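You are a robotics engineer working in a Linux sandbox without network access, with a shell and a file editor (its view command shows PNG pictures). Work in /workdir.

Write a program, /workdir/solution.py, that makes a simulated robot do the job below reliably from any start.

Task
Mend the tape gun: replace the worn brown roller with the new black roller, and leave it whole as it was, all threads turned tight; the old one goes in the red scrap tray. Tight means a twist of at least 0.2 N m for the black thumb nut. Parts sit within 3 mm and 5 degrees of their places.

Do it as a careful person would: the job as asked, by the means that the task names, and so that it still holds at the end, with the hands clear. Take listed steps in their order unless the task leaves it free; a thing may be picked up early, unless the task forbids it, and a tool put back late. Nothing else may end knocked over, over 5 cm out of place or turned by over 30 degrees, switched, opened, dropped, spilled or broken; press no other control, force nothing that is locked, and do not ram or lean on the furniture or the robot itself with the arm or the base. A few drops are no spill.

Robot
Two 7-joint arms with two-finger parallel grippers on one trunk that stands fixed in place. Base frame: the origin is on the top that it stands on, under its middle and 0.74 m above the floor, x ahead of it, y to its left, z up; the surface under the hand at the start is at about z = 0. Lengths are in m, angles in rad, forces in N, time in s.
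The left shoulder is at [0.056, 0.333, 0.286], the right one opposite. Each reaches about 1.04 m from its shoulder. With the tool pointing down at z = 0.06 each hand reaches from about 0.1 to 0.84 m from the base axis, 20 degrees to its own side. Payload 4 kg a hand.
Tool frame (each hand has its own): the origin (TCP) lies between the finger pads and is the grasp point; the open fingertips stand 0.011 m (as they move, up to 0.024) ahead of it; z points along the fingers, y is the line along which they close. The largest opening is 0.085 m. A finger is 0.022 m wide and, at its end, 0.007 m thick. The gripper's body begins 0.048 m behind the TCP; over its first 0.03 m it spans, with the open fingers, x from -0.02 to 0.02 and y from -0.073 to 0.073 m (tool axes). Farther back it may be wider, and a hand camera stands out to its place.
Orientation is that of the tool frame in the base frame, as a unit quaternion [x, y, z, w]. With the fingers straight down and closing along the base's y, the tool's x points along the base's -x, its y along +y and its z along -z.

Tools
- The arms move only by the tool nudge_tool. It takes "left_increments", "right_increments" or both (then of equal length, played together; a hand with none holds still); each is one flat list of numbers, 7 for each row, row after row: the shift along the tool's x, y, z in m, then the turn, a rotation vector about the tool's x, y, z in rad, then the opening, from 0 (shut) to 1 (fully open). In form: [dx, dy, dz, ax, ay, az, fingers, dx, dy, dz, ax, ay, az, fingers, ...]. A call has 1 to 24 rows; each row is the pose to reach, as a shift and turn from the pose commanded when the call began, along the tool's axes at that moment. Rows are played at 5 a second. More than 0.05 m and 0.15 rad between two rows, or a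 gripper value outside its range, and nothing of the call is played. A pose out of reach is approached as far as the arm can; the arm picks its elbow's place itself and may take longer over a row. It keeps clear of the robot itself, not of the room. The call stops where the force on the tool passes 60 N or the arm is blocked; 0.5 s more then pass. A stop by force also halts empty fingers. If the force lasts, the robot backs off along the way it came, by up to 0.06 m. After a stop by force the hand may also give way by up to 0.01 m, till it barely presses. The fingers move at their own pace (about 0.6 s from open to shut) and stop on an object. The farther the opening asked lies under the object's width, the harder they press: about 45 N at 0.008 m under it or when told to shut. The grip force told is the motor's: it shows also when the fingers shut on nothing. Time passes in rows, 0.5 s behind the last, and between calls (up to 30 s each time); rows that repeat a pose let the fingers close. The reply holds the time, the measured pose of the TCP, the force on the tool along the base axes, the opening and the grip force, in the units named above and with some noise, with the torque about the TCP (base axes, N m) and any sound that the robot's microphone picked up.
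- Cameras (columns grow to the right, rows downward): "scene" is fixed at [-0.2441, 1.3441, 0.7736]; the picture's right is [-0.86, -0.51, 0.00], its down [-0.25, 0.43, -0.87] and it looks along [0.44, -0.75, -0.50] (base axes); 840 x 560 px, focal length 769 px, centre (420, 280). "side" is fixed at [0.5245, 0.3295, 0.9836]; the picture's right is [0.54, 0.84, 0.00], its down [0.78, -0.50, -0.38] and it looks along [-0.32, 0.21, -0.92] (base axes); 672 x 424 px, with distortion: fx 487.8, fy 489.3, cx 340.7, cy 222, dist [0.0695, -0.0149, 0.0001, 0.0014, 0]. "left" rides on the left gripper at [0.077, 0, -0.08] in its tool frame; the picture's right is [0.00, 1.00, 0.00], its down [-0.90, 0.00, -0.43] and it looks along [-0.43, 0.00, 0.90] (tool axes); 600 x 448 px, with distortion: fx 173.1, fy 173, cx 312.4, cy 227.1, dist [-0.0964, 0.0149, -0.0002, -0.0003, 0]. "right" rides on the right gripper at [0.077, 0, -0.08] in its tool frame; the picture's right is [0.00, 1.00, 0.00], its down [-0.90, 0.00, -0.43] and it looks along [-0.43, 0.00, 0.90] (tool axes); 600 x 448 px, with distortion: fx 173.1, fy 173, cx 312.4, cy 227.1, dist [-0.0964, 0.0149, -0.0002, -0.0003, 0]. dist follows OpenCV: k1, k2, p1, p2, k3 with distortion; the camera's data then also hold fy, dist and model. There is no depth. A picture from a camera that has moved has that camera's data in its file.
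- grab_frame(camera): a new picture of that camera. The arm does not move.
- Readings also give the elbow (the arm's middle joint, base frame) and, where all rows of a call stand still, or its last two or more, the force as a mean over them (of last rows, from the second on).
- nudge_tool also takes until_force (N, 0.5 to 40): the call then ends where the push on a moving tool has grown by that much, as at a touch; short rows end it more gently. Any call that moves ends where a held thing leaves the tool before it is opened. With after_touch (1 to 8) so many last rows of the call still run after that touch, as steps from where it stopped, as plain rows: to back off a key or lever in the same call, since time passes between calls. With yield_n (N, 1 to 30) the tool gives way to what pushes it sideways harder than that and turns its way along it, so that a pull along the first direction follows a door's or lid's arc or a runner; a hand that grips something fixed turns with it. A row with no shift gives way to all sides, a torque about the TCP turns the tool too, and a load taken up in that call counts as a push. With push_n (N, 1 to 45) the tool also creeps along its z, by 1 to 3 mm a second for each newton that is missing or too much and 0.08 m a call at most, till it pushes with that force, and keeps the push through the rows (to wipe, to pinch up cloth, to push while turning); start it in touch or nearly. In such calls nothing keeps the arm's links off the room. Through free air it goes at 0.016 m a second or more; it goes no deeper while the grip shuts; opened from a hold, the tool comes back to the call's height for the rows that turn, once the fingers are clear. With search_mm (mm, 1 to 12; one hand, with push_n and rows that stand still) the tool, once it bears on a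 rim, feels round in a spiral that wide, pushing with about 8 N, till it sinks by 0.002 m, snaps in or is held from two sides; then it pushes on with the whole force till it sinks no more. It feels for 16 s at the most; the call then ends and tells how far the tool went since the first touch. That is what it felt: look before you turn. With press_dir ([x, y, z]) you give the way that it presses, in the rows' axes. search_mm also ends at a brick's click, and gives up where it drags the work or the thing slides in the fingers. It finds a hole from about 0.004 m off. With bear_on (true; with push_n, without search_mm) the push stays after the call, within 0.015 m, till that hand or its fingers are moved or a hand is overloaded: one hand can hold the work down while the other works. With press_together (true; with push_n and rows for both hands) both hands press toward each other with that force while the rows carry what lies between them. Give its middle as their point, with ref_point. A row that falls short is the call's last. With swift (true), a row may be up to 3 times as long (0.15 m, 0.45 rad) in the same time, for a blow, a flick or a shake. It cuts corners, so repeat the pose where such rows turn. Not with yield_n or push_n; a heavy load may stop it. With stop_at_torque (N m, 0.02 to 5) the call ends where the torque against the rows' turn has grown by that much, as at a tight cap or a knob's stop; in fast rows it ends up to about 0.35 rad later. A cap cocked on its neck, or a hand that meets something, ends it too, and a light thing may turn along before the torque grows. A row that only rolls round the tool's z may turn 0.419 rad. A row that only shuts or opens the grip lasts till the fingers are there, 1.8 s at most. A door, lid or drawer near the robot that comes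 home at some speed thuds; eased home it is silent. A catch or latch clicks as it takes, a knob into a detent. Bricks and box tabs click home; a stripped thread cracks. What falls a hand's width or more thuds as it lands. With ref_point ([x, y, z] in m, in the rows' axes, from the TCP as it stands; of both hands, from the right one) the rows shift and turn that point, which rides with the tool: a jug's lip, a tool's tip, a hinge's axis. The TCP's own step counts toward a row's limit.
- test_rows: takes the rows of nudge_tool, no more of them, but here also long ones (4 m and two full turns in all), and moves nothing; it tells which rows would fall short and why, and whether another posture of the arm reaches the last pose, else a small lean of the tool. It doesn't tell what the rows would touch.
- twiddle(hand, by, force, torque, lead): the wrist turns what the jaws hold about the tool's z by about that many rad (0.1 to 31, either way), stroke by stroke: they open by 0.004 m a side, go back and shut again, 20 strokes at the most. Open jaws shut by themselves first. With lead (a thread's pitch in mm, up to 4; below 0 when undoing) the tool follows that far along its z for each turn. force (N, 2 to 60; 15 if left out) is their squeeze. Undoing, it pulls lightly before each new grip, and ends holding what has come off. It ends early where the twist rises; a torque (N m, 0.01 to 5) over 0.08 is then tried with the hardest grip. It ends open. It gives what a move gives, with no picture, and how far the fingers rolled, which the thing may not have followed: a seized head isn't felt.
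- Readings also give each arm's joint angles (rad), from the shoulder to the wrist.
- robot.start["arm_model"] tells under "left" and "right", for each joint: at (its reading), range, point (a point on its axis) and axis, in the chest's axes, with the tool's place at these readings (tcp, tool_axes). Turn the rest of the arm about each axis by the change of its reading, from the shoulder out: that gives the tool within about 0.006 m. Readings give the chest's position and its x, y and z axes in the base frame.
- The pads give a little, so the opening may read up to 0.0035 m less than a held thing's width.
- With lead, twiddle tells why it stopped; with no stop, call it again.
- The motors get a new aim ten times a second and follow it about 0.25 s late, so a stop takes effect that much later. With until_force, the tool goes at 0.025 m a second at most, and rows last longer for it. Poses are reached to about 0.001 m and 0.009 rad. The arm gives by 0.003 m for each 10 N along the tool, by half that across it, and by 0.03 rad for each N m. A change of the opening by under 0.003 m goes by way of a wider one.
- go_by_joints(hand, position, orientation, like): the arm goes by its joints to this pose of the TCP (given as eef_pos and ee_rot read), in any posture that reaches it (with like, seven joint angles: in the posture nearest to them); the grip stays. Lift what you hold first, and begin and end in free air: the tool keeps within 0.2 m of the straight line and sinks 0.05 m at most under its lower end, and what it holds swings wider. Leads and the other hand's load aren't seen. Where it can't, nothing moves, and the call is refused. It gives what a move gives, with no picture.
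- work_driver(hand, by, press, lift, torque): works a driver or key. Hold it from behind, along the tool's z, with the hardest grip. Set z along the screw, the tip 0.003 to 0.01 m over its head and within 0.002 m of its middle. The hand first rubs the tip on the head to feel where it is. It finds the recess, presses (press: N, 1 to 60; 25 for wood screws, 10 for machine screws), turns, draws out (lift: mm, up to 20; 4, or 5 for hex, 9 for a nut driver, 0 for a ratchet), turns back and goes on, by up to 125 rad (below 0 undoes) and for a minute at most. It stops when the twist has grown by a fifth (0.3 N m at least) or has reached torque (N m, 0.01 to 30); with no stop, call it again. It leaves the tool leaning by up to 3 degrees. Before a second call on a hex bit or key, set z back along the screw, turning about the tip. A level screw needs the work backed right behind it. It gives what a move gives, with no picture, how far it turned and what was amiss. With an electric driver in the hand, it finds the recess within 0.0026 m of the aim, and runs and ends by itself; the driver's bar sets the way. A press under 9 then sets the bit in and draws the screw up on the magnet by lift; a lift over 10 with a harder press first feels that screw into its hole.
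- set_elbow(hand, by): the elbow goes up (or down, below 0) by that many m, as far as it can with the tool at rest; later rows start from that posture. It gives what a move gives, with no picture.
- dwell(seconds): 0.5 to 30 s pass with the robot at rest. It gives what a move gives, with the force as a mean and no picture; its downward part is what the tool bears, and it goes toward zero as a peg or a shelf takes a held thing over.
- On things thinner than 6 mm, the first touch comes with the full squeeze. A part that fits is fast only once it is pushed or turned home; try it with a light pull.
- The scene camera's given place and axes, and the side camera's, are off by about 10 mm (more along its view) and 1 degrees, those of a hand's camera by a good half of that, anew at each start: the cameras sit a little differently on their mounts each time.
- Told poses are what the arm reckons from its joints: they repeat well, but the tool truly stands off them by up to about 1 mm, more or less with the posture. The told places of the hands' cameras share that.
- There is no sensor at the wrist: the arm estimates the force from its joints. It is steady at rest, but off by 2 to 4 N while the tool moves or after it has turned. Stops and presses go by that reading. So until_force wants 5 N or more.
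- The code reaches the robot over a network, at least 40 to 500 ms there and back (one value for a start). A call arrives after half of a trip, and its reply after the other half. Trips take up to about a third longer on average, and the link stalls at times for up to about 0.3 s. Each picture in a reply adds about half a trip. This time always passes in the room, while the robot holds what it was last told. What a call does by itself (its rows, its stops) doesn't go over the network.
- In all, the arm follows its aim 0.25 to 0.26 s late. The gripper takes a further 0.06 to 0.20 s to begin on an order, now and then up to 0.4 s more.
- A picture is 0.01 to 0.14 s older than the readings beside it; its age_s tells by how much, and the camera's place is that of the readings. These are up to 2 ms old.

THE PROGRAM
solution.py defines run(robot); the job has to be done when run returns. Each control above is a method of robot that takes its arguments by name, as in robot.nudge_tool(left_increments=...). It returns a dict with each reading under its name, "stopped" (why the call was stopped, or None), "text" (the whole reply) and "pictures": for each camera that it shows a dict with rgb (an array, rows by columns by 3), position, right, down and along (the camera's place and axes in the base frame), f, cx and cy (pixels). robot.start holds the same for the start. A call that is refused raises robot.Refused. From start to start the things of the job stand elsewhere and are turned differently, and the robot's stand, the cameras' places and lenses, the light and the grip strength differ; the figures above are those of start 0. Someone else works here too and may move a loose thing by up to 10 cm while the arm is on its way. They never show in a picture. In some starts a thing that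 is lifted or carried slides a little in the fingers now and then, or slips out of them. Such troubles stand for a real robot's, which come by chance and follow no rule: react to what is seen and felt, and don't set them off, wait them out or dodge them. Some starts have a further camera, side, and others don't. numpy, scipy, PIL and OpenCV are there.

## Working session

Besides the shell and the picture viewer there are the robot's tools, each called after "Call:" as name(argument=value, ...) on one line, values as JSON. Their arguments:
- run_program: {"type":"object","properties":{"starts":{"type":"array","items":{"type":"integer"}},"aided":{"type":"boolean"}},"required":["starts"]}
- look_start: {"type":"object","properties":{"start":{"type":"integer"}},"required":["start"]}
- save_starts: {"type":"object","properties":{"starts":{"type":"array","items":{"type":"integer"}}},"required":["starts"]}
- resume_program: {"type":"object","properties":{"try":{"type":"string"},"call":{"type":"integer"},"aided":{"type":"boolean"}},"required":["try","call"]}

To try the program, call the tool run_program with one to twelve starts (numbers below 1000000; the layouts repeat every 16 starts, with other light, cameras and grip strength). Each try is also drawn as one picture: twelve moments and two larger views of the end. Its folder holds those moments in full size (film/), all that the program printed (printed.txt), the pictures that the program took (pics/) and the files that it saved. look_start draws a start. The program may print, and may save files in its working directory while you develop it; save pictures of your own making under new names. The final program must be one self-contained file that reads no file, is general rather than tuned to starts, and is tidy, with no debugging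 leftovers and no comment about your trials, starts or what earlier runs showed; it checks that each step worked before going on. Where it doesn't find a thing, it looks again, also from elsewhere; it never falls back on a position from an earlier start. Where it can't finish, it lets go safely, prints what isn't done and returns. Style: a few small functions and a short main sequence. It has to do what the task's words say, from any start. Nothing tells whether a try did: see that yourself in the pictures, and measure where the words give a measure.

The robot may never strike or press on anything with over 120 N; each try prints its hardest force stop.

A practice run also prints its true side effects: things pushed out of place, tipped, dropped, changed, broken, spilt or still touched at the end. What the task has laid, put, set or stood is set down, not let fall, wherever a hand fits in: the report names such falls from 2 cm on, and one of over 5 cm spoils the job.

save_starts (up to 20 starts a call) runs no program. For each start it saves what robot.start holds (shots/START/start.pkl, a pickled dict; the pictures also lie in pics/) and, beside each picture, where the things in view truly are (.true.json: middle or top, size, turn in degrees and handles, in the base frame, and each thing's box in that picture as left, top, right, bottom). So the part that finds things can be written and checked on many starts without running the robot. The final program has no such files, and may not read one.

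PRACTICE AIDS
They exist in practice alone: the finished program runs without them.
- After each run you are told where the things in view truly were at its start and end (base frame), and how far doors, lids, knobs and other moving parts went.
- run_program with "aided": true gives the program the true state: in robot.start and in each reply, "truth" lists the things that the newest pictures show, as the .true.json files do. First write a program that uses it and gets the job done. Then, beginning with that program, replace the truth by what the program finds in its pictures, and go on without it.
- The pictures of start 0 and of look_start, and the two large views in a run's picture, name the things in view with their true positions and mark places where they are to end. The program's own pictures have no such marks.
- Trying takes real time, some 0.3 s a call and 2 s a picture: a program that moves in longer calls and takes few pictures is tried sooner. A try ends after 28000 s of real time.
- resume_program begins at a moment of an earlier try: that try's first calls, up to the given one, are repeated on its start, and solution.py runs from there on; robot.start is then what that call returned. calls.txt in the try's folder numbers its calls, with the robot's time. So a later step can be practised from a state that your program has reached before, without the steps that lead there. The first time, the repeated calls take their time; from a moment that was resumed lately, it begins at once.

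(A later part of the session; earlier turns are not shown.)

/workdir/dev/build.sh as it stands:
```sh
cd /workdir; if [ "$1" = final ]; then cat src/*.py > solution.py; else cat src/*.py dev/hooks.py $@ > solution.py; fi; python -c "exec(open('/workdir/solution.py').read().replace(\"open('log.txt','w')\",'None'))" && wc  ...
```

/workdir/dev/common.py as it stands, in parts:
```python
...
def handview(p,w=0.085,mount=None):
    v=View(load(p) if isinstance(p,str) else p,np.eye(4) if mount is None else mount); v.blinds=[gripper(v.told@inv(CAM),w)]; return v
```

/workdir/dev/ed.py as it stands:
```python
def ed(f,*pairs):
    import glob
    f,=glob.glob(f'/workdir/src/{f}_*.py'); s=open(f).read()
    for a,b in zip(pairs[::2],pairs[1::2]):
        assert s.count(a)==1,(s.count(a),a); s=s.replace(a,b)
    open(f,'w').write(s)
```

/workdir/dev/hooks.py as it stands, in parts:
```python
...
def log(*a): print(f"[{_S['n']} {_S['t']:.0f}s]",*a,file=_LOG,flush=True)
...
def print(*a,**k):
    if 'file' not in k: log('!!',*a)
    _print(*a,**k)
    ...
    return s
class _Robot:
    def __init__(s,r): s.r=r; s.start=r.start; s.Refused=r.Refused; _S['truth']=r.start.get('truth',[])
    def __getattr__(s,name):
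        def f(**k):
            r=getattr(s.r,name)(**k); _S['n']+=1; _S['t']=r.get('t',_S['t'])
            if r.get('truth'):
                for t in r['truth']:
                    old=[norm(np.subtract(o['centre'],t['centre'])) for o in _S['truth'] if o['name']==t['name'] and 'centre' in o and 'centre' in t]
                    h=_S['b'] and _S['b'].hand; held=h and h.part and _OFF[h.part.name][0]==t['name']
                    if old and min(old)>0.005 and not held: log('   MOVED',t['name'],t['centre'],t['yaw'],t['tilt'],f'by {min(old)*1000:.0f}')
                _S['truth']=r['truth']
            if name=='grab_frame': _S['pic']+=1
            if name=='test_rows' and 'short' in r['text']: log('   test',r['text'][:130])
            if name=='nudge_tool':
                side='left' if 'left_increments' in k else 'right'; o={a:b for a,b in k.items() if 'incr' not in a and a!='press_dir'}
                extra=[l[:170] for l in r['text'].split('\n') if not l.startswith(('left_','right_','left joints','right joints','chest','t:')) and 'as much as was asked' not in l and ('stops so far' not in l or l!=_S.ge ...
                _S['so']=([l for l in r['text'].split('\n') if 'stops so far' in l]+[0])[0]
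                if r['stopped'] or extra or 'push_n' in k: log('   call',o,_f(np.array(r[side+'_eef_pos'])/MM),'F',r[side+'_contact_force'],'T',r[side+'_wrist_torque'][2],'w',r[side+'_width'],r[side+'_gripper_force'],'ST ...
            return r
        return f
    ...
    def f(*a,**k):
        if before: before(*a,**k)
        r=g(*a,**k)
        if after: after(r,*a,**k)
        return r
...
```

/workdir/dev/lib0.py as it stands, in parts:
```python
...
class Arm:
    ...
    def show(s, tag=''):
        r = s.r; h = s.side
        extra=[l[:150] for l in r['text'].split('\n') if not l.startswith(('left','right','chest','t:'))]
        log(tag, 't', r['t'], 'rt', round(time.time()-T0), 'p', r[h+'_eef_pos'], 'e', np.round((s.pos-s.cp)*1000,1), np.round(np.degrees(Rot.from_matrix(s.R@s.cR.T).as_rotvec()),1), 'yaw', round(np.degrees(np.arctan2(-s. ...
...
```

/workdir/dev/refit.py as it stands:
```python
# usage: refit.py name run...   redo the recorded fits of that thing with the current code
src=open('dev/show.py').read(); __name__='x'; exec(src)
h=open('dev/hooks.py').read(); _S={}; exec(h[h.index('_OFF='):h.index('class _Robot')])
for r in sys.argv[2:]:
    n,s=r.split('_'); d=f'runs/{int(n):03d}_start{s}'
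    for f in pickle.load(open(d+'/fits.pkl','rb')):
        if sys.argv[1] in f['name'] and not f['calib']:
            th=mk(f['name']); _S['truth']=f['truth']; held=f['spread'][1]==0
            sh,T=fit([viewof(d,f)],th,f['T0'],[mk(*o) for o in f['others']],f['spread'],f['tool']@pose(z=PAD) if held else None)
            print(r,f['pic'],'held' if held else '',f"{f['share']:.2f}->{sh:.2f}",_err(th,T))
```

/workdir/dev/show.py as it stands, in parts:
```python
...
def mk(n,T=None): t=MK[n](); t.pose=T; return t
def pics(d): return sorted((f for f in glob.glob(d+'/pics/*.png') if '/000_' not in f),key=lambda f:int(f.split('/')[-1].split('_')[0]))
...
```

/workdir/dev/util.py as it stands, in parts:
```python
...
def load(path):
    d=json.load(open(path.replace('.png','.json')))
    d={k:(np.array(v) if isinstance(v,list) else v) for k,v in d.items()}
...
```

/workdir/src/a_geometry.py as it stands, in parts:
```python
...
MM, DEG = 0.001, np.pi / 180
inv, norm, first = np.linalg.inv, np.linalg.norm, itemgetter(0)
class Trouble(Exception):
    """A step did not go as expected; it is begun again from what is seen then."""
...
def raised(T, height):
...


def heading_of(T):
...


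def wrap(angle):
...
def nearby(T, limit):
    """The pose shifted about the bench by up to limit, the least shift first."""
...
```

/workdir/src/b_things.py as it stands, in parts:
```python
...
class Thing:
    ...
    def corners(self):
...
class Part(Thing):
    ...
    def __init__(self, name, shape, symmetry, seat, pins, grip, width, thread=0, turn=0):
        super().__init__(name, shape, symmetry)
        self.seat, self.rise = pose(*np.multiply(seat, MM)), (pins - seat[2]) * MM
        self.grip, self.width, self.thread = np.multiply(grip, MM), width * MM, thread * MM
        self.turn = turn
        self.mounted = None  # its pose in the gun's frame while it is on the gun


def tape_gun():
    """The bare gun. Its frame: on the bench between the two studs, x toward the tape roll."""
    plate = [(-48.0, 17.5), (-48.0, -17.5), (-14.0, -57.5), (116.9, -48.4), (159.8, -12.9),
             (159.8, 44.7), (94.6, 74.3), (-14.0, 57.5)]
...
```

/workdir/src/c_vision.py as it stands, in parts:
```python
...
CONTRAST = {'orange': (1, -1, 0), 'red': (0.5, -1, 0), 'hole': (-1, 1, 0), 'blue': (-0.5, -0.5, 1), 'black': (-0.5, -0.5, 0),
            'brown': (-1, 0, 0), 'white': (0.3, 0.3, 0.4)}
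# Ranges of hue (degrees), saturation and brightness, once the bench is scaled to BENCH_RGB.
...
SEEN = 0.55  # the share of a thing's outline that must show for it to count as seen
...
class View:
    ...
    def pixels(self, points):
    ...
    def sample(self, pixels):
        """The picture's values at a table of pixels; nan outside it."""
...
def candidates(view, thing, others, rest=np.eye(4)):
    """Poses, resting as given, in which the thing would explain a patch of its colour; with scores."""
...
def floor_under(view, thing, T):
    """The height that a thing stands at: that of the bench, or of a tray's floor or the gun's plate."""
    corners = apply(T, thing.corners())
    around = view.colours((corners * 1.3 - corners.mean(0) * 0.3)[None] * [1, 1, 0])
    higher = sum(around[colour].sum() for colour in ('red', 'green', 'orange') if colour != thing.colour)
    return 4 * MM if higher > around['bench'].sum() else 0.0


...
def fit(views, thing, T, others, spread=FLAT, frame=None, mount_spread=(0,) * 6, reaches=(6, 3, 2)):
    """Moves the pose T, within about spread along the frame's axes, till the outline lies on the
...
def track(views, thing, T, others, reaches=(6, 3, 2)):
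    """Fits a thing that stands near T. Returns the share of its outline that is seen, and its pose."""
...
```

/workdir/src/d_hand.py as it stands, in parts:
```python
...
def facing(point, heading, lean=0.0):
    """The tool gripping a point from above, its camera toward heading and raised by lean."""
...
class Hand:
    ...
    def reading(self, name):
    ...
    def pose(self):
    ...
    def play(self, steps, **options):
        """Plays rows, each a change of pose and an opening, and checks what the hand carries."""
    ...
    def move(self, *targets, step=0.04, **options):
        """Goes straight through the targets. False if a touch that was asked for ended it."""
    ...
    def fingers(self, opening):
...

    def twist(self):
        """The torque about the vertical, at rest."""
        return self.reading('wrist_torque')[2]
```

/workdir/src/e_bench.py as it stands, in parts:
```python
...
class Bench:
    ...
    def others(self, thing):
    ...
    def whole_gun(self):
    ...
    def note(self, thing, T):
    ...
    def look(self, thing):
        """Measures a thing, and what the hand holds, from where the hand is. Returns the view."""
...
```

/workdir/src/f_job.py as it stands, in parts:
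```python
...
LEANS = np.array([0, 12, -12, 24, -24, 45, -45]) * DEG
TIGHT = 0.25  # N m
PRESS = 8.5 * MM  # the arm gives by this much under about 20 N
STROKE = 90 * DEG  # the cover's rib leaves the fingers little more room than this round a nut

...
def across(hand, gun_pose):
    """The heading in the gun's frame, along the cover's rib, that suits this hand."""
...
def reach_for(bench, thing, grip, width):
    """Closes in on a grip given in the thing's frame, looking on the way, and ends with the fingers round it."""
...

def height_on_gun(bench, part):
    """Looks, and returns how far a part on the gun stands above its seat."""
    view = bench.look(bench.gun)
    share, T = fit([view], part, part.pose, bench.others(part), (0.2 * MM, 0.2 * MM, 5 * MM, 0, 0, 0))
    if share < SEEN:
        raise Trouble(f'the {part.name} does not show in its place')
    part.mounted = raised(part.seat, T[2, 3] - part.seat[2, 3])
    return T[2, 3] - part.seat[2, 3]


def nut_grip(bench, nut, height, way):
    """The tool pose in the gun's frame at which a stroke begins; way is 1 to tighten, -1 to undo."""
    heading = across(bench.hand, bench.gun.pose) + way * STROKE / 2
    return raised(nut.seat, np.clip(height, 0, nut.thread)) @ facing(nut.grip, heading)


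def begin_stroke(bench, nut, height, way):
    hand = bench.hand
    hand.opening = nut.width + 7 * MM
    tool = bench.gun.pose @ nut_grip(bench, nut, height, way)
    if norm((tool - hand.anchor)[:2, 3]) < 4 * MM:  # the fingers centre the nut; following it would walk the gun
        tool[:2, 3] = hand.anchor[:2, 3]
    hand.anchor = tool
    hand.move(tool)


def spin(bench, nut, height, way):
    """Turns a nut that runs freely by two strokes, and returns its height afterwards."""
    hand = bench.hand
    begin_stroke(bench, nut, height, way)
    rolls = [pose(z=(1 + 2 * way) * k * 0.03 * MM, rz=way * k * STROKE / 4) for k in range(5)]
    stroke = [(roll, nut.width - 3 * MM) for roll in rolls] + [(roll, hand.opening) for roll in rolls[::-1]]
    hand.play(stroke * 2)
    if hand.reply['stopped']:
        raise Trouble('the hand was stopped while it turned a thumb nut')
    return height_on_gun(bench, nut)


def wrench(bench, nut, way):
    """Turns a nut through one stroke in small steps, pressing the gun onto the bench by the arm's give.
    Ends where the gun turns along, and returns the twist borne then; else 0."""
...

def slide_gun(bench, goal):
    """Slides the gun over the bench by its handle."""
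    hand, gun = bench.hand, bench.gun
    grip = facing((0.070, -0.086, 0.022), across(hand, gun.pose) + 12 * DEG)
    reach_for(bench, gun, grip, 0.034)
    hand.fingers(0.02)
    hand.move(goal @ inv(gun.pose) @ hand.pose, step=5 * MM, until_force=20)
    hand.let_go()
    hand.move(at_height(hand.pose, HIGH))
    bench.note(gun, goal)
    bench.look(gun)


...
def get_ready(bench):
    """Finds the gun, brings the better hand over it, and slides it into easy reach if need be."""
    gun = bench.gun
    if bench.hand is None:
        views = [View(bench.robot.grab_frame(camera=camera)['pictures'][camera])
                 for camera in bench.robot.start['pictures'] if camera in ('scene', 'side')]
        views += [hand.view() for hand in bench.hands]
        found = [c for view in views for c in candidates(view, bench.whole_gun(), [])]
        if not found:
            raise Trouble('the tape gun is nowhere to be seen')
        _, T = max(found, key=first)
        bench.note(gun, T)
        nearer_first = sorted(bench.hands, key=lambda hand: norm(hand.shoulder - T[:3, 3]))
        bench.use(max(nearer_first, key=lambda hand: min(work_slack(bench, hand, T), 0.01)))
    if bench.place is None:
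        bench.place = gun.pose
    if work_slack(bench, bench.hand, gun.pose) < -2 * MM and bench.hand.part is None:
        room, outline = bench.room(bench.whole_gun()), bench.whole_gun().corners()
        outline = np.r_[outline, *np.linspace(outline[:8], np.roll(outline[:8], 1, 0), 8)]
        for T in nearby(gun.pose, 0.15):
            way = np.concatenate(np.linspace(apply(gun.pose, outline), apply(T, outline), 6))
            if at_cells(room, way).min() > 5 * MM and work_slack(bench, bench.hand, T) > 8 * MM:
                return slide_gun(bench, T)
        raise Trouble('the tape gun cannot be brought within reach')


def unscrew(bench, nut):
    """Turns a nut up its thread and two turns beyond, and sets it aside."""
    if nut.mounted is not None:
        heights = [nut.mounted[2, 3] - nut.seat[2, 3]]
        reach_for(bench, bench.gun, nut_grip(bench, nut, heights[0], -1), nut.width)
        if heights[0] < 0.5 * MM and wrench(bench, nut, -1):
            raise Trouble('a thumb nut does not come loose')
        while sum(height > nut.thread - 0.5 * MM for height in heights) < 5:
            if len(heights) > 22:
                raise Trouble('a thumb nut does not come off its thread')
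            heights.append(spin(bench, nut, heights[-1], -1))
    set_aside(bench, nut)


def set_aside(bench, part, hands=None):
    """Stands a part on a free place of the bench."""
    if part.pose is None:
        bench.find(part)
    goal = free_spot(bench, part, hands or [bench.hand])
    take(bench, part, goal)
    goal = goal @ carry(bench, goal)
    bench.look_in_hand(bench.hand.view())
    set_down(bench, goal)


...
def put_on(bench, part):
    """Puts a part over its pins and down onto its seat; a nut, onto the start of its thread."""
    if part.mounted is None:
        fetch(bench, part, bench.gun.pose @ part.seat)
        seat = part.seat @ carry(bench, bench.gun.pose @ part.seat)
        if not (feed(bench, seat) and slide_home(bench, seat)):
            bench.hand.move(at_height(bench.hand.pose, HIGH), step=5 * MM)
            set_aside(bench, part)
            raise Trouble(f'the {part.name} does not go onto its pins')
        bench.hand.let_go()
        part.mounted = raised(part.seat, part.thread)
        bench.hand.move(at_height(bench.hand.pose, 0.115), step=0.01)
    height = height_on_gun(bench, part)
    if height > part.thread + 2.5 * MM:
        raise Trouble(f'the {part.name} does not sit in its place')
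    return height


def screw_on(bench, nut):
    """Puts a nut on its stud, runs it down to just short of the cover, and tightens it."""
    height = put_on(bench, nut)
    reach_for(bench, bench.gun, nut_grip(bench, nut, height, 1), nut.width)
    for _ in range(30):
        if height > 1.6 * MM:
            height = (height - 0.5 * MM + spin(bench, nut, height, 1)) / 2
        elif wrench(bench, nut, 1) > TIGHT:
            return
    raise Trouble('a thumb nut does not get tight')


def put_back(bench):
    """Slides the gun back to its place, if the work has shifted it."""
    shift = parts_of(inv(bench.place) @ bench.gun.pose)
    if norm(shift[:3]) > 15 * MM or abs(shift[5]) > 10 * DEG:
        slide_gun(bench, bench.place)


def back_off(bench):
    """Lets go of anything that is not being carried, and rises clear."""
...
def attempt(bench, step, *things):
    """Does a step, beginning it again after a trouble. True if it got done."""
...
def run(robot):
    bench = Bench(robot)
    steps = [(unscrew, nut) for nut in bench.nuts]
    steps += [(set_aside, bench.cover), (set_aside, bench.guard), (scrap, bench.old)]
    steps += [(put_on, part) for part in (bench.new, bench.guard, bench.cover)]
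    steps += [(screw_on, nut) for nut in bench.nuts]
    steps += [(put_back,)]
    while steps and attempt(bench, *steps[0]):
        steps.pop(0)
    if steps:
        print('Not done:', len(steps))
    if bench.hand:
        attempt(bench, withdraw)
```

```bash
cd /workdir
python - <<'E'
exec(open('dev/ed.py').read())
s=open('src/f_job.py').read()
a=s.index('def height_on_gun'); b=s.index('def slide_gun')
s=s[:a]+'''def height_on_gun(bench, part):
    """Looks, and returns how far a part on the gun stands above its seat."""
    view = bench.look(bench.gun)
    share, T = fit([view], part, part.pose, bench.others(part), (0.2 * MM, 0.2 * MM, 5 * MM, 0, 0, 0))
    if share < SEEN:
        raise Trouble(f'the {part.name} does not show in its place')
    return T[2, 3] - part.seat[2, 3]


def nut_grip(bench, nut, height, way):
    """The tool pose in the gun's frame at which a stroke begins; way is 1 to tighten, -1 to undo."""
    heading = across(bench.hand, bench.gun.pose) + way * STROKE / 2
    return raised(nut.seat, np.clip(height, 0, nut.thread)) @ facing(nut.grip, heading)


def begin_stroke(bench, nut, height, way):
    hand = bench.hand
    hand.opening = nut.width + 7 * MM
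    tool = bench.gun.pose @ nut_grip(bench, nut, height, way)
    if norm((tool - hand.anchor)[:2, 3]) < 4 * MM:  # the fingers centre the nut; following it would walk the gun
        tool[:2, 3] = hand.anchor[:2, 3]
    hand.anchor = tool
    hand.move(tool)


def spin(bench, nut, way, goal):
    """Runs a nut along the free part of its thread, two strokes at a time, to a height above its seat."""
    hand = bench.hand
    rolls = [pose(z=(1 + 2 * way) * k * 0.03 * MM, rz=way * k * STROKE / 4) for k in range(5)]
    stroke = [(roll, nut.width - 3 * MM) for roll in rolls] + [(roll, nut.width + 7 * MM) for roll in rolls[::-1]]
    while way * (nut.height - goal) > 0:
        begin_stroke(bench, nut, nut.height, way)
        nut.mounted = raised(nut.mounted, -way * PITCH * STROKE / np.pi)
        hand.play(stroke * 2)
        if hand.reply['stopped']:
            raise Trouble('the hand was stopped while it turned a thumb nut')
        log('  SPIN', round(nut.height / MM, 2), round(height_on_gun(bench, nut) / MM, 2))


def wrench(bench, nut, way):
    """Turns a nut through one stroke in small steps while pressing the gun onto the bench.
    True if the gun, held like that, turns along with the nut."""
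    hand, gun, step = bench.hand, bench.gun, way * STROKE / 10
    begin_stroke(bench, nut, 3.3 * MM, way)
    hand.fingers(0)
    depth, heading, follows = 0, heading_of(gun.pose), False
    for turn in [0] * 3 + [step] * 10:
        sink = min((PRESS - hand.push()) * GIVE, 25 * MM - depth)
        depth, before = depth + sink, hand.pose
        hand.play([(pose(z=sink * share, rz=turn * share), 0) for share in (0.5, 1)])
        if turn:
            view, along = hand.view(), pose(*before[:2, 3], rz=-turn) @ pose(*-before[:2, 3]) @ gun.pose
            share, T = max((track([view], bench.whole_gun(), T, []) for T in (gun.pose, along)), key=first)
            bench.note(gun, T)
            follows = way * wrap(heading - heading_of(T)) > 4 * DEG
            log('  PRESS', hand.pose[2, 3], hand.push(), hand.twist(), f'{share:.2f} {wrap(heading - heading_of(T)) / DEG:.1f}', _rel(nut))
            if follows or share < SEEN or hand.pose[2, 3] < hand.anchor[2, 3] - 3.5 * MM:
                break
    held = hand.push() > 0.7 * PRESS and hand.pose[2, 3] > hand.anchor[2, 3] - 5 * MM
    hand.play([(pose(z=-depth * share), 0) for share in (0.4, 0.8, 0.8, 0.8)]
              + [(pose(z=-depth * share), nut.width + 7 * MM) for share in (0.8, 1)])
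    bench.look(gun)
    return follows and held


'''+s[b:]
a=s.index('def unscrew'); b=s.index('def set_aside')
s=s[:a]+'''def unscrew(bench, nut):
    """Loosens a nut, runs it up its thread and a turn beyond, and sets it aside."""
    if nut.mounted is not None:
        reach_for(bench, bench.gun, nut_grip(bench, nut, nut.height, -1), nut.width)
        if nut.height == 0 and wrench(bench, nut, -1):
            raise Trouble('a thumb nut does not come loose')
        spin(bench, nut, -1, nut.thread + 0.6 * MM)
        nut.mounted = raised(nut.seat, min(height_on_gun(bench, nut), nut.thread))
        if nut.height < nut.thread - 1.5 * MM:
            raise Trouble('a thumb nut has not followed the fingers')
        nut.mounted = raised(nut.seat, nut.thread)
    set_aside(bench, nut)


'''+s[b:]
a=s.index('def screw_on'); b=s.index('def put_back')
s=s[:a]+'''def screw_on(bench, nut):
    """Puts a nut on its stud and runs it down to just short of the cover."""
    put_on(bench, nut)
    reach_for(bench, bench.gun, nut_grip(bench, nut, nut.height, 1), nut.width)
    spin(bench, nut, 1, MM)
    height = height_on_gun(bench, nut)
    if height > 3.5 * MM:
        nut.mounted = raised(nut.seat, height - 1.5 * MM)
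        raise Trouble('a thumb nut has not taken its thread')


def tighten(bench, nut):
    reach_for(bench, bench.gun, nut_grip(bench, nut, 3.3 * MM, 1), nut.width)
    if not any(wrench(bench, nut, 1) for _ in range(10)):
        raise Trouble('a thumb nut does not get tight')
    nut.mounted = nut.seat


'''+s[b:]
s=s.replace("TIGHT = 0.25  # N m\nPRESS = 8.5 * MM  # the arm gives by this much under about 20 N\n","PRESS = 23  # N; pressed down like this, the gun bears a twist of about 0.4 N m before it turns\nGIVE = 0.35 * MM  # the least that the arm gives for each newton\nPITCH = MM\n")
open('src/f_job.py','w').write(s)
ed('f',"    steps += [(screw_on, nut) for nut in bench.nuts]","    steps += [(step, nut) for step in (screw_on, tighten) for nut in bench.nuts]",
'''    height = height_on_gun(bench, part)
    if height > part.thread + 2.5 * MM:
        raise Trouble(f'the {part.name} does not sit in its place')
    return height
''','''        if height_on_gun(bench, part) > part.thread + 2.5 * MM:
            raise Trouble(f'the {part.name} does not sit in its place')
''',
"        for T in nearby(gun.pose, 0.15):","        for T in nearby(pose(*gun.pose[:2, 3], rz=heading_of(bench.place)), 0.15):",
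"        raise Trouble('the tape gun cannot be brought within reach')\n","")
ed('b','''while it is on the gun
''','''while it is on the gun

    @property
    def height(self):
        return self.mounted[2, 3] - self.seat[2, 3]
''')
ed('d','''    def twist(self):''','''    def push(self):
        return self.reading('contact_force')[2]

    def twist(self):''')
h=open('dev/hooks.py').read()
h='\n'.join(l for l in h.split('\n') if "'spin'" not in l)
h=h.replace("class _Robot","""def _rel(nut):
    n=min((t for t in _S['truth'] if t['name']=='black thumb nut'),key=lambda t:norm(nut.pose[:3,3]-t['centre']),default=None)
    g=[t for t in _S['truth'] if t['name']=='orange tape gun']
    return f"rel {(n['yaw']-g[0]['yaw']+180)%360-180:.0f}" if n and g else ''
class _Robot""")
open('dev/hooks.py','w').write(h)
E
cat > dev/x1.py <<'E'

def probe(bench,nut):
    global PRESS
    reach_for(bench, bench.gun, nut_grip(bench, nut, 3.3 * MM, -1), nut.width)
    PRESS=23; wrench(bench,nut,-1)
    for PRESS in (0.01,23):
        h=heading_of(bench.gun.pose)
        for k in range(3):
            wrench(bench,nut,1)
            if wrap(h-heading_of(bench.gun.pose))>3*DEG: break
def _run(robot):
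    b=Bench(robot)
    for n in b.nuts: attempt(b,probe,n)
    back_off(b)
E
sh dev/build.sh dev/x1.py; python dev/show.py 3 18_4:91,92,93 18_0:89 18_2:83,84 2>&1 | tail -1; grep -A6 "fit red scrap tray xyc .*err" runs/018_start4/log.txt | tail -8 | cut -c1-140;  grep -h "fit worn roller xy " runs/018_start[28]/log.txt | cut -c1-140
```

```text
1167 solution.py
[276 531s]   p83 fit red scrap tray xyc 0.99 (218.3 -354.6 0.0) 116.7d tilt 0.0 err (0.3 -0.6 0.0) true -63d 0 
[279 538s]    call {'until_force': 5} (222.4 -349.1 52.6) F [-0.4, 0.0, 0.2] T 0.12 w 0.0281 39.7 STOP 
[282 542s]   p84 fit worn roller xy 0.42 (219.0 -354.7 0.0) -123.3d tilt 0.0 err (1.0 0.3 -4.0) true -123d 0 
[291 553s]   p87 fit worn roller xyc 0.42 (405.6 -20.8 14.1) -79.1d tilt 90.0 err (192.0 311.6 -12.9) true -123d 0 
[291 553s]   p87 fit worn roller xyc 0.10 (425.7 -75.8 14.1) 87.2d tilt 90.0 err (208.8 302.2 -12.9) true -123d 0 
[294 558s]   p88 fit worn roller xyc 0.24 (447.9 -72.4 14.1) 94.2d tilt 90.0 err (228.2 305.6 -12.9) true -123d 0 
[294 558s]   p88 fit worn roller xyc 0.30 (444.4 -24.9 14.1) -85.7d tilt 90.0 err (228.1 307.2 -12.9) true -123d 0 
[281 562s]   p84 fit worn roller xy 0.75 (289.6 -172.9 4.0) -27.3d tilt 0.0 err (-0.4 -0.9 -0.0) true -28d 0 
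[291 532s]   p87 fit worn roller xy 0.83 (212.9 64.9 4.0) -0.3d tilt 0.0 err (-1.1 -1.1 -0.0) true 0d 0 
```

Call:
run_program(starts=[0,1,5,13], aided=true)

```text
start 0: the program crashed; ended at 110 s after 76 calls; force stops 0; side effects: none; picture: runs/019_start0/film.png
truly, at the start (base frame, m): orange tape gun middle [0.279, 0.484, 0.036], turned 6.0 degrees; new black roller middle [0.384, 0.752, 0.023], turned -38.0 degrees; blue guard middle [0.203, 0.511, 0.029], turned 6.0 degrees; orange side cover middle [0.209, 0.505, 0.063], turned 6.0 degrees; black thumb nut middle [0.215, 0.548, 0.065], turned 6.0 degrees; black thumb nut middle [0.225, 0.465, 0.065], turned 6.0 degrees; worn brown roller middle [0.194, 0.502, 0.027], turned 6.0 degrees; red scrap tray top [0.256, 0.27, 0.004], turned -102.0 degrees; green spares tray middle [0.245, 0.718, 0.011], turned -104.0 degrees; thermal printer middle [0.31, -0.075, 0.068], turned -90.0 degrees; red scrap tray middle [0.256, 0.27, 0.011], turned -102.0 degrees
truly, at the end (base frame, m): orange tape gun middle [0.301, 0.503, 0.036], turned 6.0 degrees; new black roller middle [0.384, 0.752, 0.023], turned -38.0 degrees; blue guard middle [0.226, 0.531, 0.029], turned 6.0 degrees; orange side cover middle [0.232, 0.525, 0.063], turned 6.0 degrees; black thumb nut middle [0.238, 0.568, 0.066], turned 94.0 degrees; black thumb nut middle [0.247, 0.485, 0.065], turned 6.0 degrees; worn brown roller middle [0.217, 0.522, 0.027], turned 6.0 degrees; red scrap tray top [0.256, 0.27, 0.004], turned -102.0 degrees; green spares tray middle [0.245, 0.718, 0.011], turned -104.0 degrees; red scrap tray middle [0.256, 0.27, 0.011], turned -102.0 degrees; tape gun leaflet middle [0.576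, 0.409, 0.133], turned -105.0 degrees; small computer middle [0.295, -0.4, 0.036], turned -90.0 degrees; thermal printer middle [0.31, -0.075, 0.068], turned -90.0 degrees; postal scale middle [0.3, -0.565, 0.04], turned -90.0 degrees
Traceback (most recent call last):
  File "solution.py", line 1152, in run
    try: _run(_Robot(robot)); log('END',f'rt {_t.time()-_T0:.0f}')
         ~~~~^^^^^^^^^^^^^^^
  File "solution.py", line 1166, in _run
    for n in b.nuts: attempt(b,probe,n)
                     ~~~~~~~^^^^^^^^^^^
  File "solution.py", line 1134, in f
    r=g(*a,**k)
  File "solution.py", line 1065, in attempt
    step(bench, *things)
    ~~~~^^^^^^^^^^^^^^^^
  File "solution.py", line 1158, in probe
    PRESS=23; wrench(bench,nut,-1)
              ~~~~~~^^^^^^^^^^^^^^
  File "solution.py", line 1135, in f
    if after: after(r,*a,**k)
              ~~~~~^^^^^^^^^^
  File "solution.py", line 1149, in <lambda>
    _wrap(globals(),'wrench',after=lambda r,b,n,*a:log('  WRENCH',a,round(r,2),_err(n)))
                                                                    ~~~~~^^^^^
TypeError: type numpy.bool doesn't define __round__ method

start 1: the program crashed; ended at 102 s after 63 calls; force stops 0; side effects: none; picture: runs/019_start1/film.png
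truly, at the start (base frame, m): orange tape gun middle [0.335, 0.27, 0.036], turned 0.0 degrees; new black roller middle [0.278, 0.474, 0.027], turned -134.0 degrees; blue guard middle [0.263, 0.305, 0.029], turned 0.0 degrees; orange side cover middle [0.268, 0.299, 0.063], turned 0.0 degrees; black thumb nut middle [0.279, 0.341, 0.065], turned 0.0 degrees; black thumb nut middle [0.279, 0.257, 0.065], turned 0.0 degrees; worn brown roller middle [0.253, 0.297, 0.027], turned 0.0 degrees; red scrap tray top [0.211, 0.065, 0.004], turned -113.0 degrees; red scrap tray middle [0.211, 0.065, 0.011], turned -113.0 degrees; tape gun leaflet middle [0.561, 0.247, 0.133], turned -88.0 degrees; green spares tray middle [0.242, 0.485, 0.011], turned -72.0 degrees; thermal printer middle [0.31, -0.275, 0.068], turned -90.0 degrees
truly, at the end (base frame, m): orange tape gun middle [0.337, 0.27, 0.036], turned 0.0 degrees; new black roller middle [0.278, 0.474, 0.027], turned -134.0 degrees; blue guard middle [0.264, 0.305, 0.029], turned 0.0 degrees; orange side cover middle [0.269, 0.299, 0.063], turned 0.0 degrees; black thumb nut middle [0.28, 0.341, 0.066], turned 88.0 degrees; black thumb nut middle [0.281, 0.257, 0.065], turned 0.0 degrees; worn brown roller middle [0.255, 0.297, 0.027], turned 0.0 degrees; red scrap tray top [0.211, 0.065, 0.004], turned -113.0 degrees; green spares tray middle [0.242, 0.485, 0.011], turned -72.0 degrees; tape gun leaflet middle [0.561, 0.247, 0.133], turned -88.0 degrees; red scrap tray middle [0.211, 0.065, 0.011], turned -113.0 degrees
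Traceback (most recent call last):
  File "solution.py", line 1152, in run
    try: _run(_Robot(robot)); log('END',f'rt {_t.time()-_T0:.0f}')
         ~~~~^^^^^^^^^^^^^^^
  File "solution.py", line 1166, in _run
    for n in b.nuts: attempt(b,probe,n)
                     ~~~~~~~^^^^^^^^^^^
  File "solution.py", line 1134, in f
    r=g(*a,**k)
  File "solution.py", line 1065, in attempt
    step(bench, *things)
    ~~~~^^^^^^^^^^^^^^^^
  File "solution.py", line 1158, in probe
    PRESS=23; wrench(bench,nut,-1)
              ~~~~~~^^^^^^^^^^^^^^
  File "solution.py", line 1135, in f
    if after: after(r,*a,**k)
              ~~~~~^^^^^^^^^^
  File "solution.py", line 1149, in <lambda>
    _wrap(globals(),'wrench',after=lambda r,b,n,*a:log('  WRENCH',a,round(r,2),_err(n)))
                                                                    ~~~~~^^^^^
TypeError: type numpy.bool doesn't define __round__ method

start 5: the program crashed; ended at 112 s after 76 calls; force stops 0; side effects: none; picture: runs/019_start5/film.png
truly, at the start (base frame, m): orange tape gun middle [0.234, 0.241, 0.036], turned 0.0 degrees; new black roller middle [0.343, 0.392, 0.023], turned -18.0 degrees; blue guard middle [0.161, 0.276, 0.029], turned 0.0 degrees; orange side cover middle [0.166, 0.27, 0.063], turned 0.0 degrees; black thumb nut middle [0.177, 0.312, 0.065], turned 0.0 degrees; black thumb nut middle [0.178, 0.228, 0.065], turned 0.0 degrees; worn brown roller middle [0.151, 0.268, 0.027], turned 0.0 degrees; red scrap tray top [0.179, 0.004, 0.004], turned -129.0 degrees; red scrap tray middle [0.179, 0.004, 0.011], turned -129.0 degrees; tape gun leaflet middle [0.493, 0.316, 0.133], turned -93.0 degrees; green spares tray middle [0.177, 0.462, 0.011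], turned -64.0 degrees; thermal printer middle [0.26, -0.325, 0.068], turned -90.0 degrees
truly, at the end (base frame, m): orange tape gun middle [0.284, 0.243, 0.036], turned -1.0 degrees; new black roller middle [0.343, 0.392, 0.023], turned -18.0 degrees; blue guard middle [0.212, 0.28, 0.029], turned -1.0 degrees; orange side cover middle [0.217, 0.274, 0.063], turned -1.0 degrees; black thumb nut middle [0.229, 0.315, 0.066], turned 88.0 degrees; black thumb nut middle [0.227, 0.231, 0.065], turned -1.0 degrees; worn brown roller middle [0.202, 0.272, 0.027], turned -1.0 degrees; red scrap tray top [0.179, 0.004, 0.004], turned -129.0 degrees; green spares tray middle [0.177, 0.462, 0.011], turned -64.0 degrees; tape gun leaflet middle [0.493, 0.316, 0.133], turned -93.0 degrees; red scrap tray middle [0.179, 0.004, 0.011], turned -129.0 degrees
Traceback (most recent call last):
  File "solution.py", line 1152, in run
    try: _run(_Robot(robot)); log('END',f'rt {_t.time()-_T0:.0f}')
         ~~~~^^^^^^^^^^^^^^^
  File "solution.py", line 1166, in _run
    for n in b.nuts: attempt(b,probe,n)
                     ~~~~~~~^^^^^^^^^^^
  File "solution.py", line 1134, in f
    r=g(*a,**k)
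  File "solution.py", line 1065, in attempt
    step(bench, *things)
    ~~~~^^^^^^^^^^^^^^^^
  File "solution.py", line 1158, in probe
    PRESS=23; wrench(bench,nut,-1)
              ~~~~~~^^^^^^^^^^^^^^
  File "solution.py", line 1135, in f
    if after: after(r,*a,**k)
              ~~~~~^^^^^^^^^^
  File "solution.py", line 1149, in <lambda>
    _wrap(globals(),'wrench',after=lambda r,b,n,*a:log('  WRENCH',a,round(r,2),_err(n)))
                                                                    ~~~~~^^^^^
TypeError: type numpy.bool doesn't define __round__ method

start 13: the program crashed; ended at 90 s after 63 calls; force stops 0; side effects: none; picture: runs/019_start13/film.png
truly, at the start (base frame, m): orange tape gun middle [0.285, 0.073, 0.036], turned -4.0 degrees; new black roller middle [0.323, 0.405, 0.023], turned -39.0 degrees; blue guard middle [0.216, 0.114, 0.029], turned -4.0 degrees; orange side cover middle [0.22, 0.107, 0.063], turned -4.0 degrees; black thumb nut middle [0.234, 0.148, 0.065], turned -4.0 degrees; black thumb nut middle [0.228, 0.064, 0.065], turned -4.0 degrees; worn brown roller middle [0.205, 0.106, 0.027], turned -4.0 degrees; red scrap tray top [0.291, -0.146, 0.004], turned -109.0 degrees; tape gun leaflet middle [0.563, 0.02, 0.133], turned -88.0 degrees; red scrap tray middle [0.291, -0.146, 0.011], turned -109.0 degrees; green spares tray middle [0.249, 0.274, 0.011], turned -87.0 degrees
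truly, at the end (base frame, m): orange tape gun middle [0.286, 0.072, 0.036], turned -4.0 degrees; new black roller middle [0.323, 0.405, 0.023], turned -39.0 degrees; blue guard middle [0.217, 0.113, 0.029], turned -4.0 degrees; orange side cover middle [0.221, 0.106, 0.063], turned -4.0 degrees; black thumb nut middle [0.235, 0.147, 0.066], turned 85.0 degrees; black thumb nut middle [0.229, 0.063, 0.065], turned -4.0 degrees; worn brown roller middle [0.206, 0.105, 0.027], turned -4.0 degrees; red scrap tray top [0.291, -0.146, 0.004], turned -109.0 degrees; green spares tray middle [0.249, 0.274, 0.011], turned -87.0 degrees; red scrap tray middle [0.291, -0.146, 0.011], turned -109.0 degrees; tape gun leaflet middle [0.563, 0.02, 0.133], turned -88.0 degrees; thermal printer middle [0.31, -0.475, 0.068], turned -90.0 degrees
Traceback (most recent call last):
  File "solution.py", line 1152, in run
    try: _run(_Robot(robot)); log('END',f'rt {_t.time()-_T0:.0f}')
         ~~~~^^^^^^^^^^^^^^^
  File "solution.py", line 1166, in _run
    for n in b.nuts: attempt(b,probe,n)
                     ~~~~~~~^^^^^^^^^^^
  File "solution.py", line 1134, in f
    r=g(*a,**k)
  File "solution.py", line 1065, in attempt
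    step(bench, *things)
    ~~~~^^^^^^^^^^^^^^^^
  File "solution.py", line 1158, in probe
    PRESS=23; wrench(bench,nut,-1)
              ~~~~~~^^^^^^^^^^^^^^
  File "solution.py", line 1135, in f
    if after: after(r,*a,**k)
              ~~~~~^^^^^^^^^^
  File "solution.py", line 1149, in <lambda>
    _wrap(globals(),'wrench',after=lambda r,b,n,*a:log('  WRENCH',a,round(r,2),_err(n)))
                                                                    ~~~~~^^^^^
TypeError: type numpy.bool doesn't define __round__ method
```

```bash
cd /workdir && sed -i 's/a,round(r,2),_err(n)/a,r,_err(n)/' dev/hooks.py; for s in 0 1 5; do grep PRESS runs/019_start$s/log.txt | cut -d' ' -f5- | sed 's/PRESS//' | tr '\n' '|'; echo; done; python dev/show.py 3 18_4:84 18_0:89 18_2:84
```

```text
 0.0881 18.0 0.02 0.94 -0.2 rel 8| 0.0877 20.2 0.0 0.96 -0.1 rel 17| 0.0871 26.7 0.03 0.93 -0.0 rel 26| 0.0868 20.8 -0.04 0.97 -0.0 rel 35| 0.0866 22.2 -0.16 0.96 0.1 rel 43| 0.0867 23.2 -0.05 0.96 0.1 rel 52| 0.0866 22.1 -0.13 0.96 0.2 rel 61| 0.0864 22.2 -0.14 0.92 0.2 rel 70| 0.0862 27.4 -0.19 0.94 0.2 rel 79| 0.0858 20.2 -0.17 0.94 -0.0 rel 88|=23; wrench(bench,nut,-1)|
 0.088 20.4 -0.09 0.95 0.2 rel 9| 0.0881 19.8 -0.16 0.95 0.5 rel 17| 0.0879 20.8 -0.21 0.93 0.5 rel 26| 0.0877 21.3 -0.21 0.91 0.7 rel 35| 0.0874 23.1 -0.11 0.92 0.6 rel 44| 0.0872 21.9 -0.14 0.94 0.6 rel 53| 0.087 21.0 -0.05 0.93 0.8 rel 61| 0.0869 25.2 -0.07 0.90 0.8 rel 70| 0.0867 20.6 -0.19 0.94 0.8 rel 79| 0.0865 24.8 -0.08 0.92 0.6 rel 88|=23; wrench(bench,nut,-1)|
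 0.0886 19.4 -0.06 0.98 0.4 rel 8| 0.0887 23.4 -0.21 0.95 0.6 rel 18| 0.0885 19.5 -0.13 0.95 0.7 rel 28| 0.0884 22.7 -0.16 0.97 0.8 rel 36| 0.0882 20.8 -0.13 0.93 0.9 rel 45| 0.0878 21.3 -0.1 0.95 1.0 rel 54| 0.0876 22.1 -0.11 0.94 1.0 rel 63| 0.0874 21.7 -0.06 0.96 1.1 rel 72| 0.0873 24.3 -0.04 0.93 1.0 rel 80| 0.0872 20.6 -0.04 0.94 1.0 rel 89|=23; wrench(bench,nut,-1)|
```

View /workdir/v/a.png

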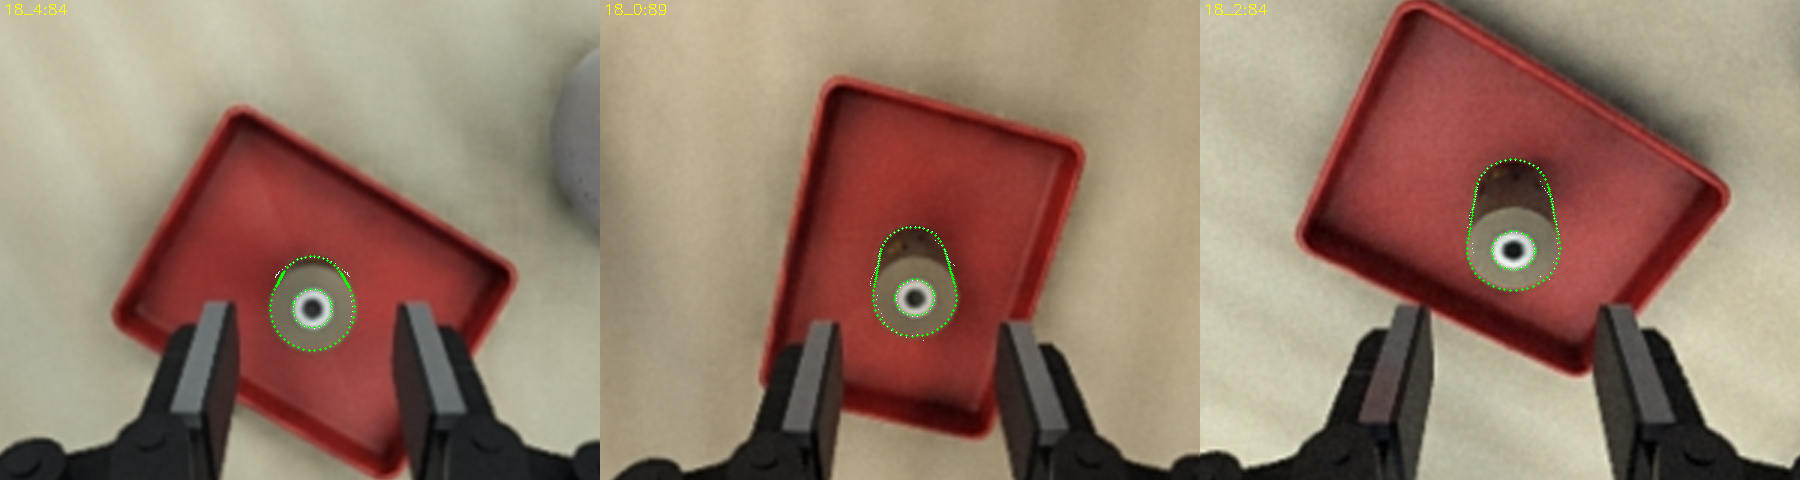

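```bash
cd /workdir && python - <<'E'
exec(open('dev/ed.py').read())
ed('c',"'brown': (-1, 0, 0)","'brown': (-1, 0.5, 0)","(corners * 1.3 - corners.mean(0) * 0.3)","(corners * 1.8 - corners.mean(0) * 0.8)")
E
python dev/refit.py worn 18_0 18_2 18_8 | cut -c1-120; python dev/refit.py worn 18_4 | head -2; sh dev/build.sh dev/x1.py; cat > dev/t8.py <<'E'
src=open('dev/show.py').read(); __name__='x'; exec(src)
for d,ps in (('018_start4',(85,86,87)),('018_start0',(90,91)),('018_start2',(85,86)),('018_start8',(88,89))):
    d='runs/'+d; F=pickle.load(open(d+'/fits.pkl','rb')); f=[f for f in F if f['name']=='worn roller' and f['spread'][1]][0]
    for p in ps:
        v=handview(pics(d)[p-1],0.036,f['mount']); T=f['T'].copy(); T[2,3]=0.004
        e=v.eye-T[:3,3]; e[2]=0; e/=norm(e)
        rgb=v.sample(v.pixels(T[:3,3]+np.array([[e*0.01+[0,0,.046],e*0.014+[0,0,.03],e*0.014+[0,0,.012]]])))
        print(d[-6:],p,np.round(cv2.cvtColor(rgb,cv2.COLOR_RGB2HSV),2).tolist().__repr__()[:0],' '.join(f'{x:.2f}' for x in cv2.cvtColor(rgb,cv2.COLOR_RGB2HSV).ravel()),[(round(float(s),2),np.round((U-T)[:2,3]/MM).tolist()) for s,U in candidates(v,mk('worn roller'),[]) if norm((U-T)[:2,3])<0.03])
E
python dev/t8.py
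```

```text
18_0 88 held 0.96->1.00 (256.0 267.7 100.7) -27.0d tilt 0.3 err (-1.0 -1.2 -1.3) true -25d 1
18_0 89  0.70->0.83 (255.0 270.2 0.0) -27.0d tilt 0.0 err (-1.0 -0.8 -4.0) true -25d 0
18_2 83 held 0.92->0.92 (286.6 -174.8 98.4) -27.5d tilt 0.7 err (-1.7 -1.8 -1.6) true -28d 0
18_2 84  0.75->0.85 (289.6 -172.8 4.0) -27.3d tilt 0.0 err (-0.4 -0.8 -0.0) true -28d 0
18_8 86 held 0.86->0.92 (210.4 60.1 97.9) 0.1d tilt 0.5 err (-1.5 -1.1 -0.1) true 1d 0
18_8 87  0.83->0.97 (212.9 64.9 4.0) -0.3d tilt 0.0 err (-1.1 -1.1 -0.0) true 0d 0
18_4 83 held 0.99->0.99 (218.9 -351.6 99.4) -123.2d tilt 0.3 err (0.8 1.3 -1.6) true -123d 1
18_4 84  0.42->0.84 (219.0 -354.7 0.0) -123.3d tilt 0.0 err (1.0 0.3 -4.0) true -123d 0
1167 solution.py
start4 85  38.15 0.24 148.75 15.43 0.49 53.57 9.66 0.54 44.18 []
start4 86  38.12 0.25 148.42 17.96 0.48 73.14 12.96 0.54 50.34 []
start4 87  37.46 0.24 147.09 17.32 0.45 59.98 15.29 0.48 46.46 []
start0 90  42.04 0.22 169.22 15.79 0.52 75.37 18.70 0.62 75.96 []
start0 91  44.61 0.18 162.05 20.80 0.49 80.27 17.95 0.63 56.16 []
start2 85  38.99 0.27 148.21 19.69 0.54 73.49 19.66 0.51 67.10 []
start2 86  40.10 0.27 159.19 26.96 0.52 95.50 20.32 0.46 75.86 []
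start8 88  38.87 0.26 164.78 15.22 0.53 73.68 12.55 0.68 60.57 []
start8 89  38.67 0.26 164.94 16.72 0.50 73.67 16.90 0.65 71.16 []Exception ignored on flushing sys.stdout:
BrokenPipeError: [Errno 32] Broken pipe
```

Call:
run_program(starts=[0,1,5,13], aided=true)

```text
start 0: the program ran to its end; ended at 271 s after 245 calls; force stops 0; side effects: none; picture: runs/020_start0/film.png
truly, at the start (base frame, m): orange tape gun middle [0.279, 0.484, 0.036], turned 6.0 degrees; new black roller middle [0.384, 0.752, 0.023], turned -38.0 degrees; blue guard middle [0.203, 0.511, 0.029], turned 6.0 degrees; orange side cover middle [0.209, 0.505, 0.063], turned 6.0 degrees; black thumb nut middle [0.215, 0.548, 0.065], turned 6.0 degrees; black thumb nut middle [0.225, 0.465, 0.065], turned 6.0 degrees; worn brown roller middle [0.194, 0.502, 0.027], turned 6.0 degrees; red scrap tray top [0.256, 0.27, 0.004], turned -102.0 degrees; green spares tray middle [0.245, 0.718, 0.011], turned -104.0 degrees; thermal printer middle [0.31, -0.075, 0.068], turned -90.0 degrees; red scrap tray middle [0.256, 0.27, 0.011], turned -102.0 degrees
truly, at the end (base frame, m): orange tape gun middle [0.279, 0.475, 0.036], turned -26.0 degrees; new black roller middle [0.384, 0.752, 0.023], turned -38.0 degrees; blue guard middle [0.23, 0.538, 0.029], turned -26.0 degrees; orange side cover middle [0.231, 0.531, 0.063], turned -26.0 degrees; black thumb nut middle [0.259, 0.564, 0.065], turned -56.0 degrees; black thumb nut middle [0.223, 0.488, 0.065], turned -66.0 degrees; worn brown roller middle [0.217, 0.535, 0.027], turned -26.0 degrees; red scrap tray top [0.256, 0.27, 0.004], turned -102.0 degrees; red scrap tray middle [0.256, 0.27, 0.011],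 turned -102.0 degrees; green spares tray middle [0.245, 0.718, 0.011], turned -104.0 degrees; tape gun leaflet middle [0.576, 0.409, 0.133], turned -105.0 degrees; small computer middle [0.295, -0.4, 0.036], turned -90.0 degrees; thermal printer middle [0.31, -0.075, 0.068], turned -90.0 degrees; postal scale middle [0.3, -0.565, 0.04], turned -90.0 degrees

start 1: the program ran to its end; ended at 278 s after 228 calls; force stops 0; side effects: none; picture: runs/020_start1/film.png
truly, at the start (base frame, m): orange tape gun middle [0.335, 0.27, 0.036], turned 0.0 degrees; new black roller middle [0.278, 0.474, 0.027], turned -134.0 degrees; blue guard middle [0.263, 0.305, 0.029], turned 0.0 degrees; orange side cover middle [0.268, 0.299, 0.063], turned 0.0 degrees; black thumb nut middle [0.279, 0.341, 0.065], turned 0.0 degrees; black thumb nut middle [0.279, 0.257, 0.065], turned 0.0 degrees; worn brown roller middle [0.253, 0.297, 0.027], turned 0.0 degrees; red scrap tray top [0.211, 0.065, 0.004], turned -113.0 degrees; red scrap tray middle [0.211, 0.065, 0.011], turned -113.0 degrees; tape gun leaflet middle [0.561, 0.247, 0.133], turned -88.0 degrees; green spares tray middle [0.242, 0.485, 0.011], turned -72.0 degrees; thermal printer middle [0.31, -0.275, 0.068], turned -90.0 degrees
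truly, at the end (base frame, m): orange tape gun middle [0.329, 0.246, 0.036], turned -18.0 degrees; new black roller middle [0.278, 0.474, 0.027], turned -134.0 degrees; blue guard middle [0.271, 0.302, 0.029], turned -18.0 degrees; orange side cover middle [0.274, 0.294, 0.063], turned -18.0 degrees; black thumb nut middle [0.298, 0.331, 0.065], turned -46.0 degrees; black thumb nut middle [0.272, 0.251, 0.065], turned -54.0 degrees; worn brown roller middle [0.259, 0.297, 0.027], turned -18.0 degrees; red scrap tray top [0.211, 0.065, 0.004], turned -113.0 degrees; red scrap tray middle [0.211, 0.065, 0.011], turned -113.0 degrees; green spares tray middle [0.242, 0.485, 0.011], turned -72.0 degrees; tape gun leaflet middle [0.561, 0.247, 0.133], turned -88.0 degrees

start 5: the program ran to its end; ended at 228 s after 213 calls; force stops 0; side effects: none; picture: runs/020_start5/film.png
truly, at the start (base frame, m): orange tape gun middle [0.234, 0.241, 0.036], turned 0.0 degrees; new black roller middle [0.343, 0.392, 0.023], turned -18.0 degrees; blue guard middle [0.161, 0.276, 0.029], turned 0.0 degrees; orange side cover middle [0.166, 0.27, 0.063], turned 0.0 degrees; black thumb nut middle [0.177, 0.312, 0.065], turned 0.0 degrees; black thumb nut middle [0.178, 0.228, 0.065], turned 0.0 degrees; worn brown roller middle [0.151, 0.268, 0.027], turned 0.0 degrees; red scrap tray top [0.179, 0.004, 0.004], turned -129.0 degrees; red scrap tray middle [0.179, 0.004, 0.011], turned -129.0 degrees; tape gun leaflet middle [0.493, 0.316, 0.133], turned -93.0 degrees; green spares tray middle [0.177, 0.462, 0.011], turned -64.0 degrees; thermal printer middle [0.26, -0.325, 0.068], turned -90.0 degrees
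truly, at the end (base frame, m): orange tape gun middle [0.261, 0.218, 0.036], turned -28.0 degrees; new black roller middle [0.343, 0.392, 0.023], turned -18.0 degrees; blue guard middle [0.214, 0.283, 0.029], turned -28.0 degrees; orange side cover middle [0.215, 0.275, 0.063], turned -28.0 degrees; black thumb nut middle [0.245, 0.307, 0.065], turned -58.0 degrees; black thumb nut middle [0.205, 0.233, 0.065], turned -59.0 degrees; worn brown roller middle [0.201, 0.28, 0.027], turned -28.0 degrees; red scrap tray top [0.179, 0.004, 0.004], turned -129.0 degrees; red scrap tray middle [0.179, 0.004, 0.011], turned -129.0 degrees; green spares tray middle [0.177, 0.462, 0.011], turned -64.0 degrees; tape gun leaflet middle [0.493, 0.316, 0.133], turned -93.0 degrees

start 13: the program ran to its end; ended at 231 s after 217 calls; force stops 0; side effects: none; picture: runs/020_start13/film.png
truly, at the start (base frame, m): orange tape gun middle [0.285, 0.073, 0.036], turned -4.0 degrees; new black roller middle [0.323, 0.405, 0.023], turned -39.0 degrees; blue guard middle [0.216, 0.114, 0.029], turned -4.0 degrees; orange side cover middle [0.22, 0.107, 0.063], turned -4.0 degrees; black thumb nut middle [0.234, 0.148, 0.065], turned -4.0 degrees; black thumb nut middle [0.228, 0.064, 0.065], turned -4.0 degrees; worn brown roller middle [0.205, 0.106, 0.027], turned -4.0 degrees; red scrap tray top [0.291, -0.146, 0.004], turned -109.0 degrees; tape gun leaflet middle [0.563, 0.02, 0.133], turned -88.0 degrees; red scrap tray middle [0.291, -0.146, 0.011], turned -109.0 degrees; green spares tray middle [0.249, 0.274, 0.011], turned -87.0 degrees
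truly, at the end (base frame, m): orange tape gun middle [0.251, 0.045, 0.036], turned -38.0 degrees; new black roller middle [0.323, 0.405, 0.023], turned -39.0 degrees; blue guard middle [0.217, 0.118, 0.029], turned -38.0 degrees; orange side cover middle [0.216, 0.109, 0.063], turned -38.0 degrees; black thumb nut middle [0.251, 0.135, 0.065], turned -71.0 degrees; black thumb nut middle [0.199, 0.069, 0.065], turned -79.0 degrees; worn brown roller middle [0.203, 0.117, 0.027], turned -38.0 degrees; red scrap tray top [0.291, -0.146, 0.004], turned -109.0 degrees; green spares tray middle [0.249, 0.274, 0.011], turned -87.0 degrees; red scrap tray middle [0.291, -0.146, 0.011], turned -109.0 degrees; thermal printer middle [0.31, -0.475, 0.068], turned -90.0 degrees; tape gun leaflet middle [0.563, 0.02, 0.133], turned -88.0 degrees
```

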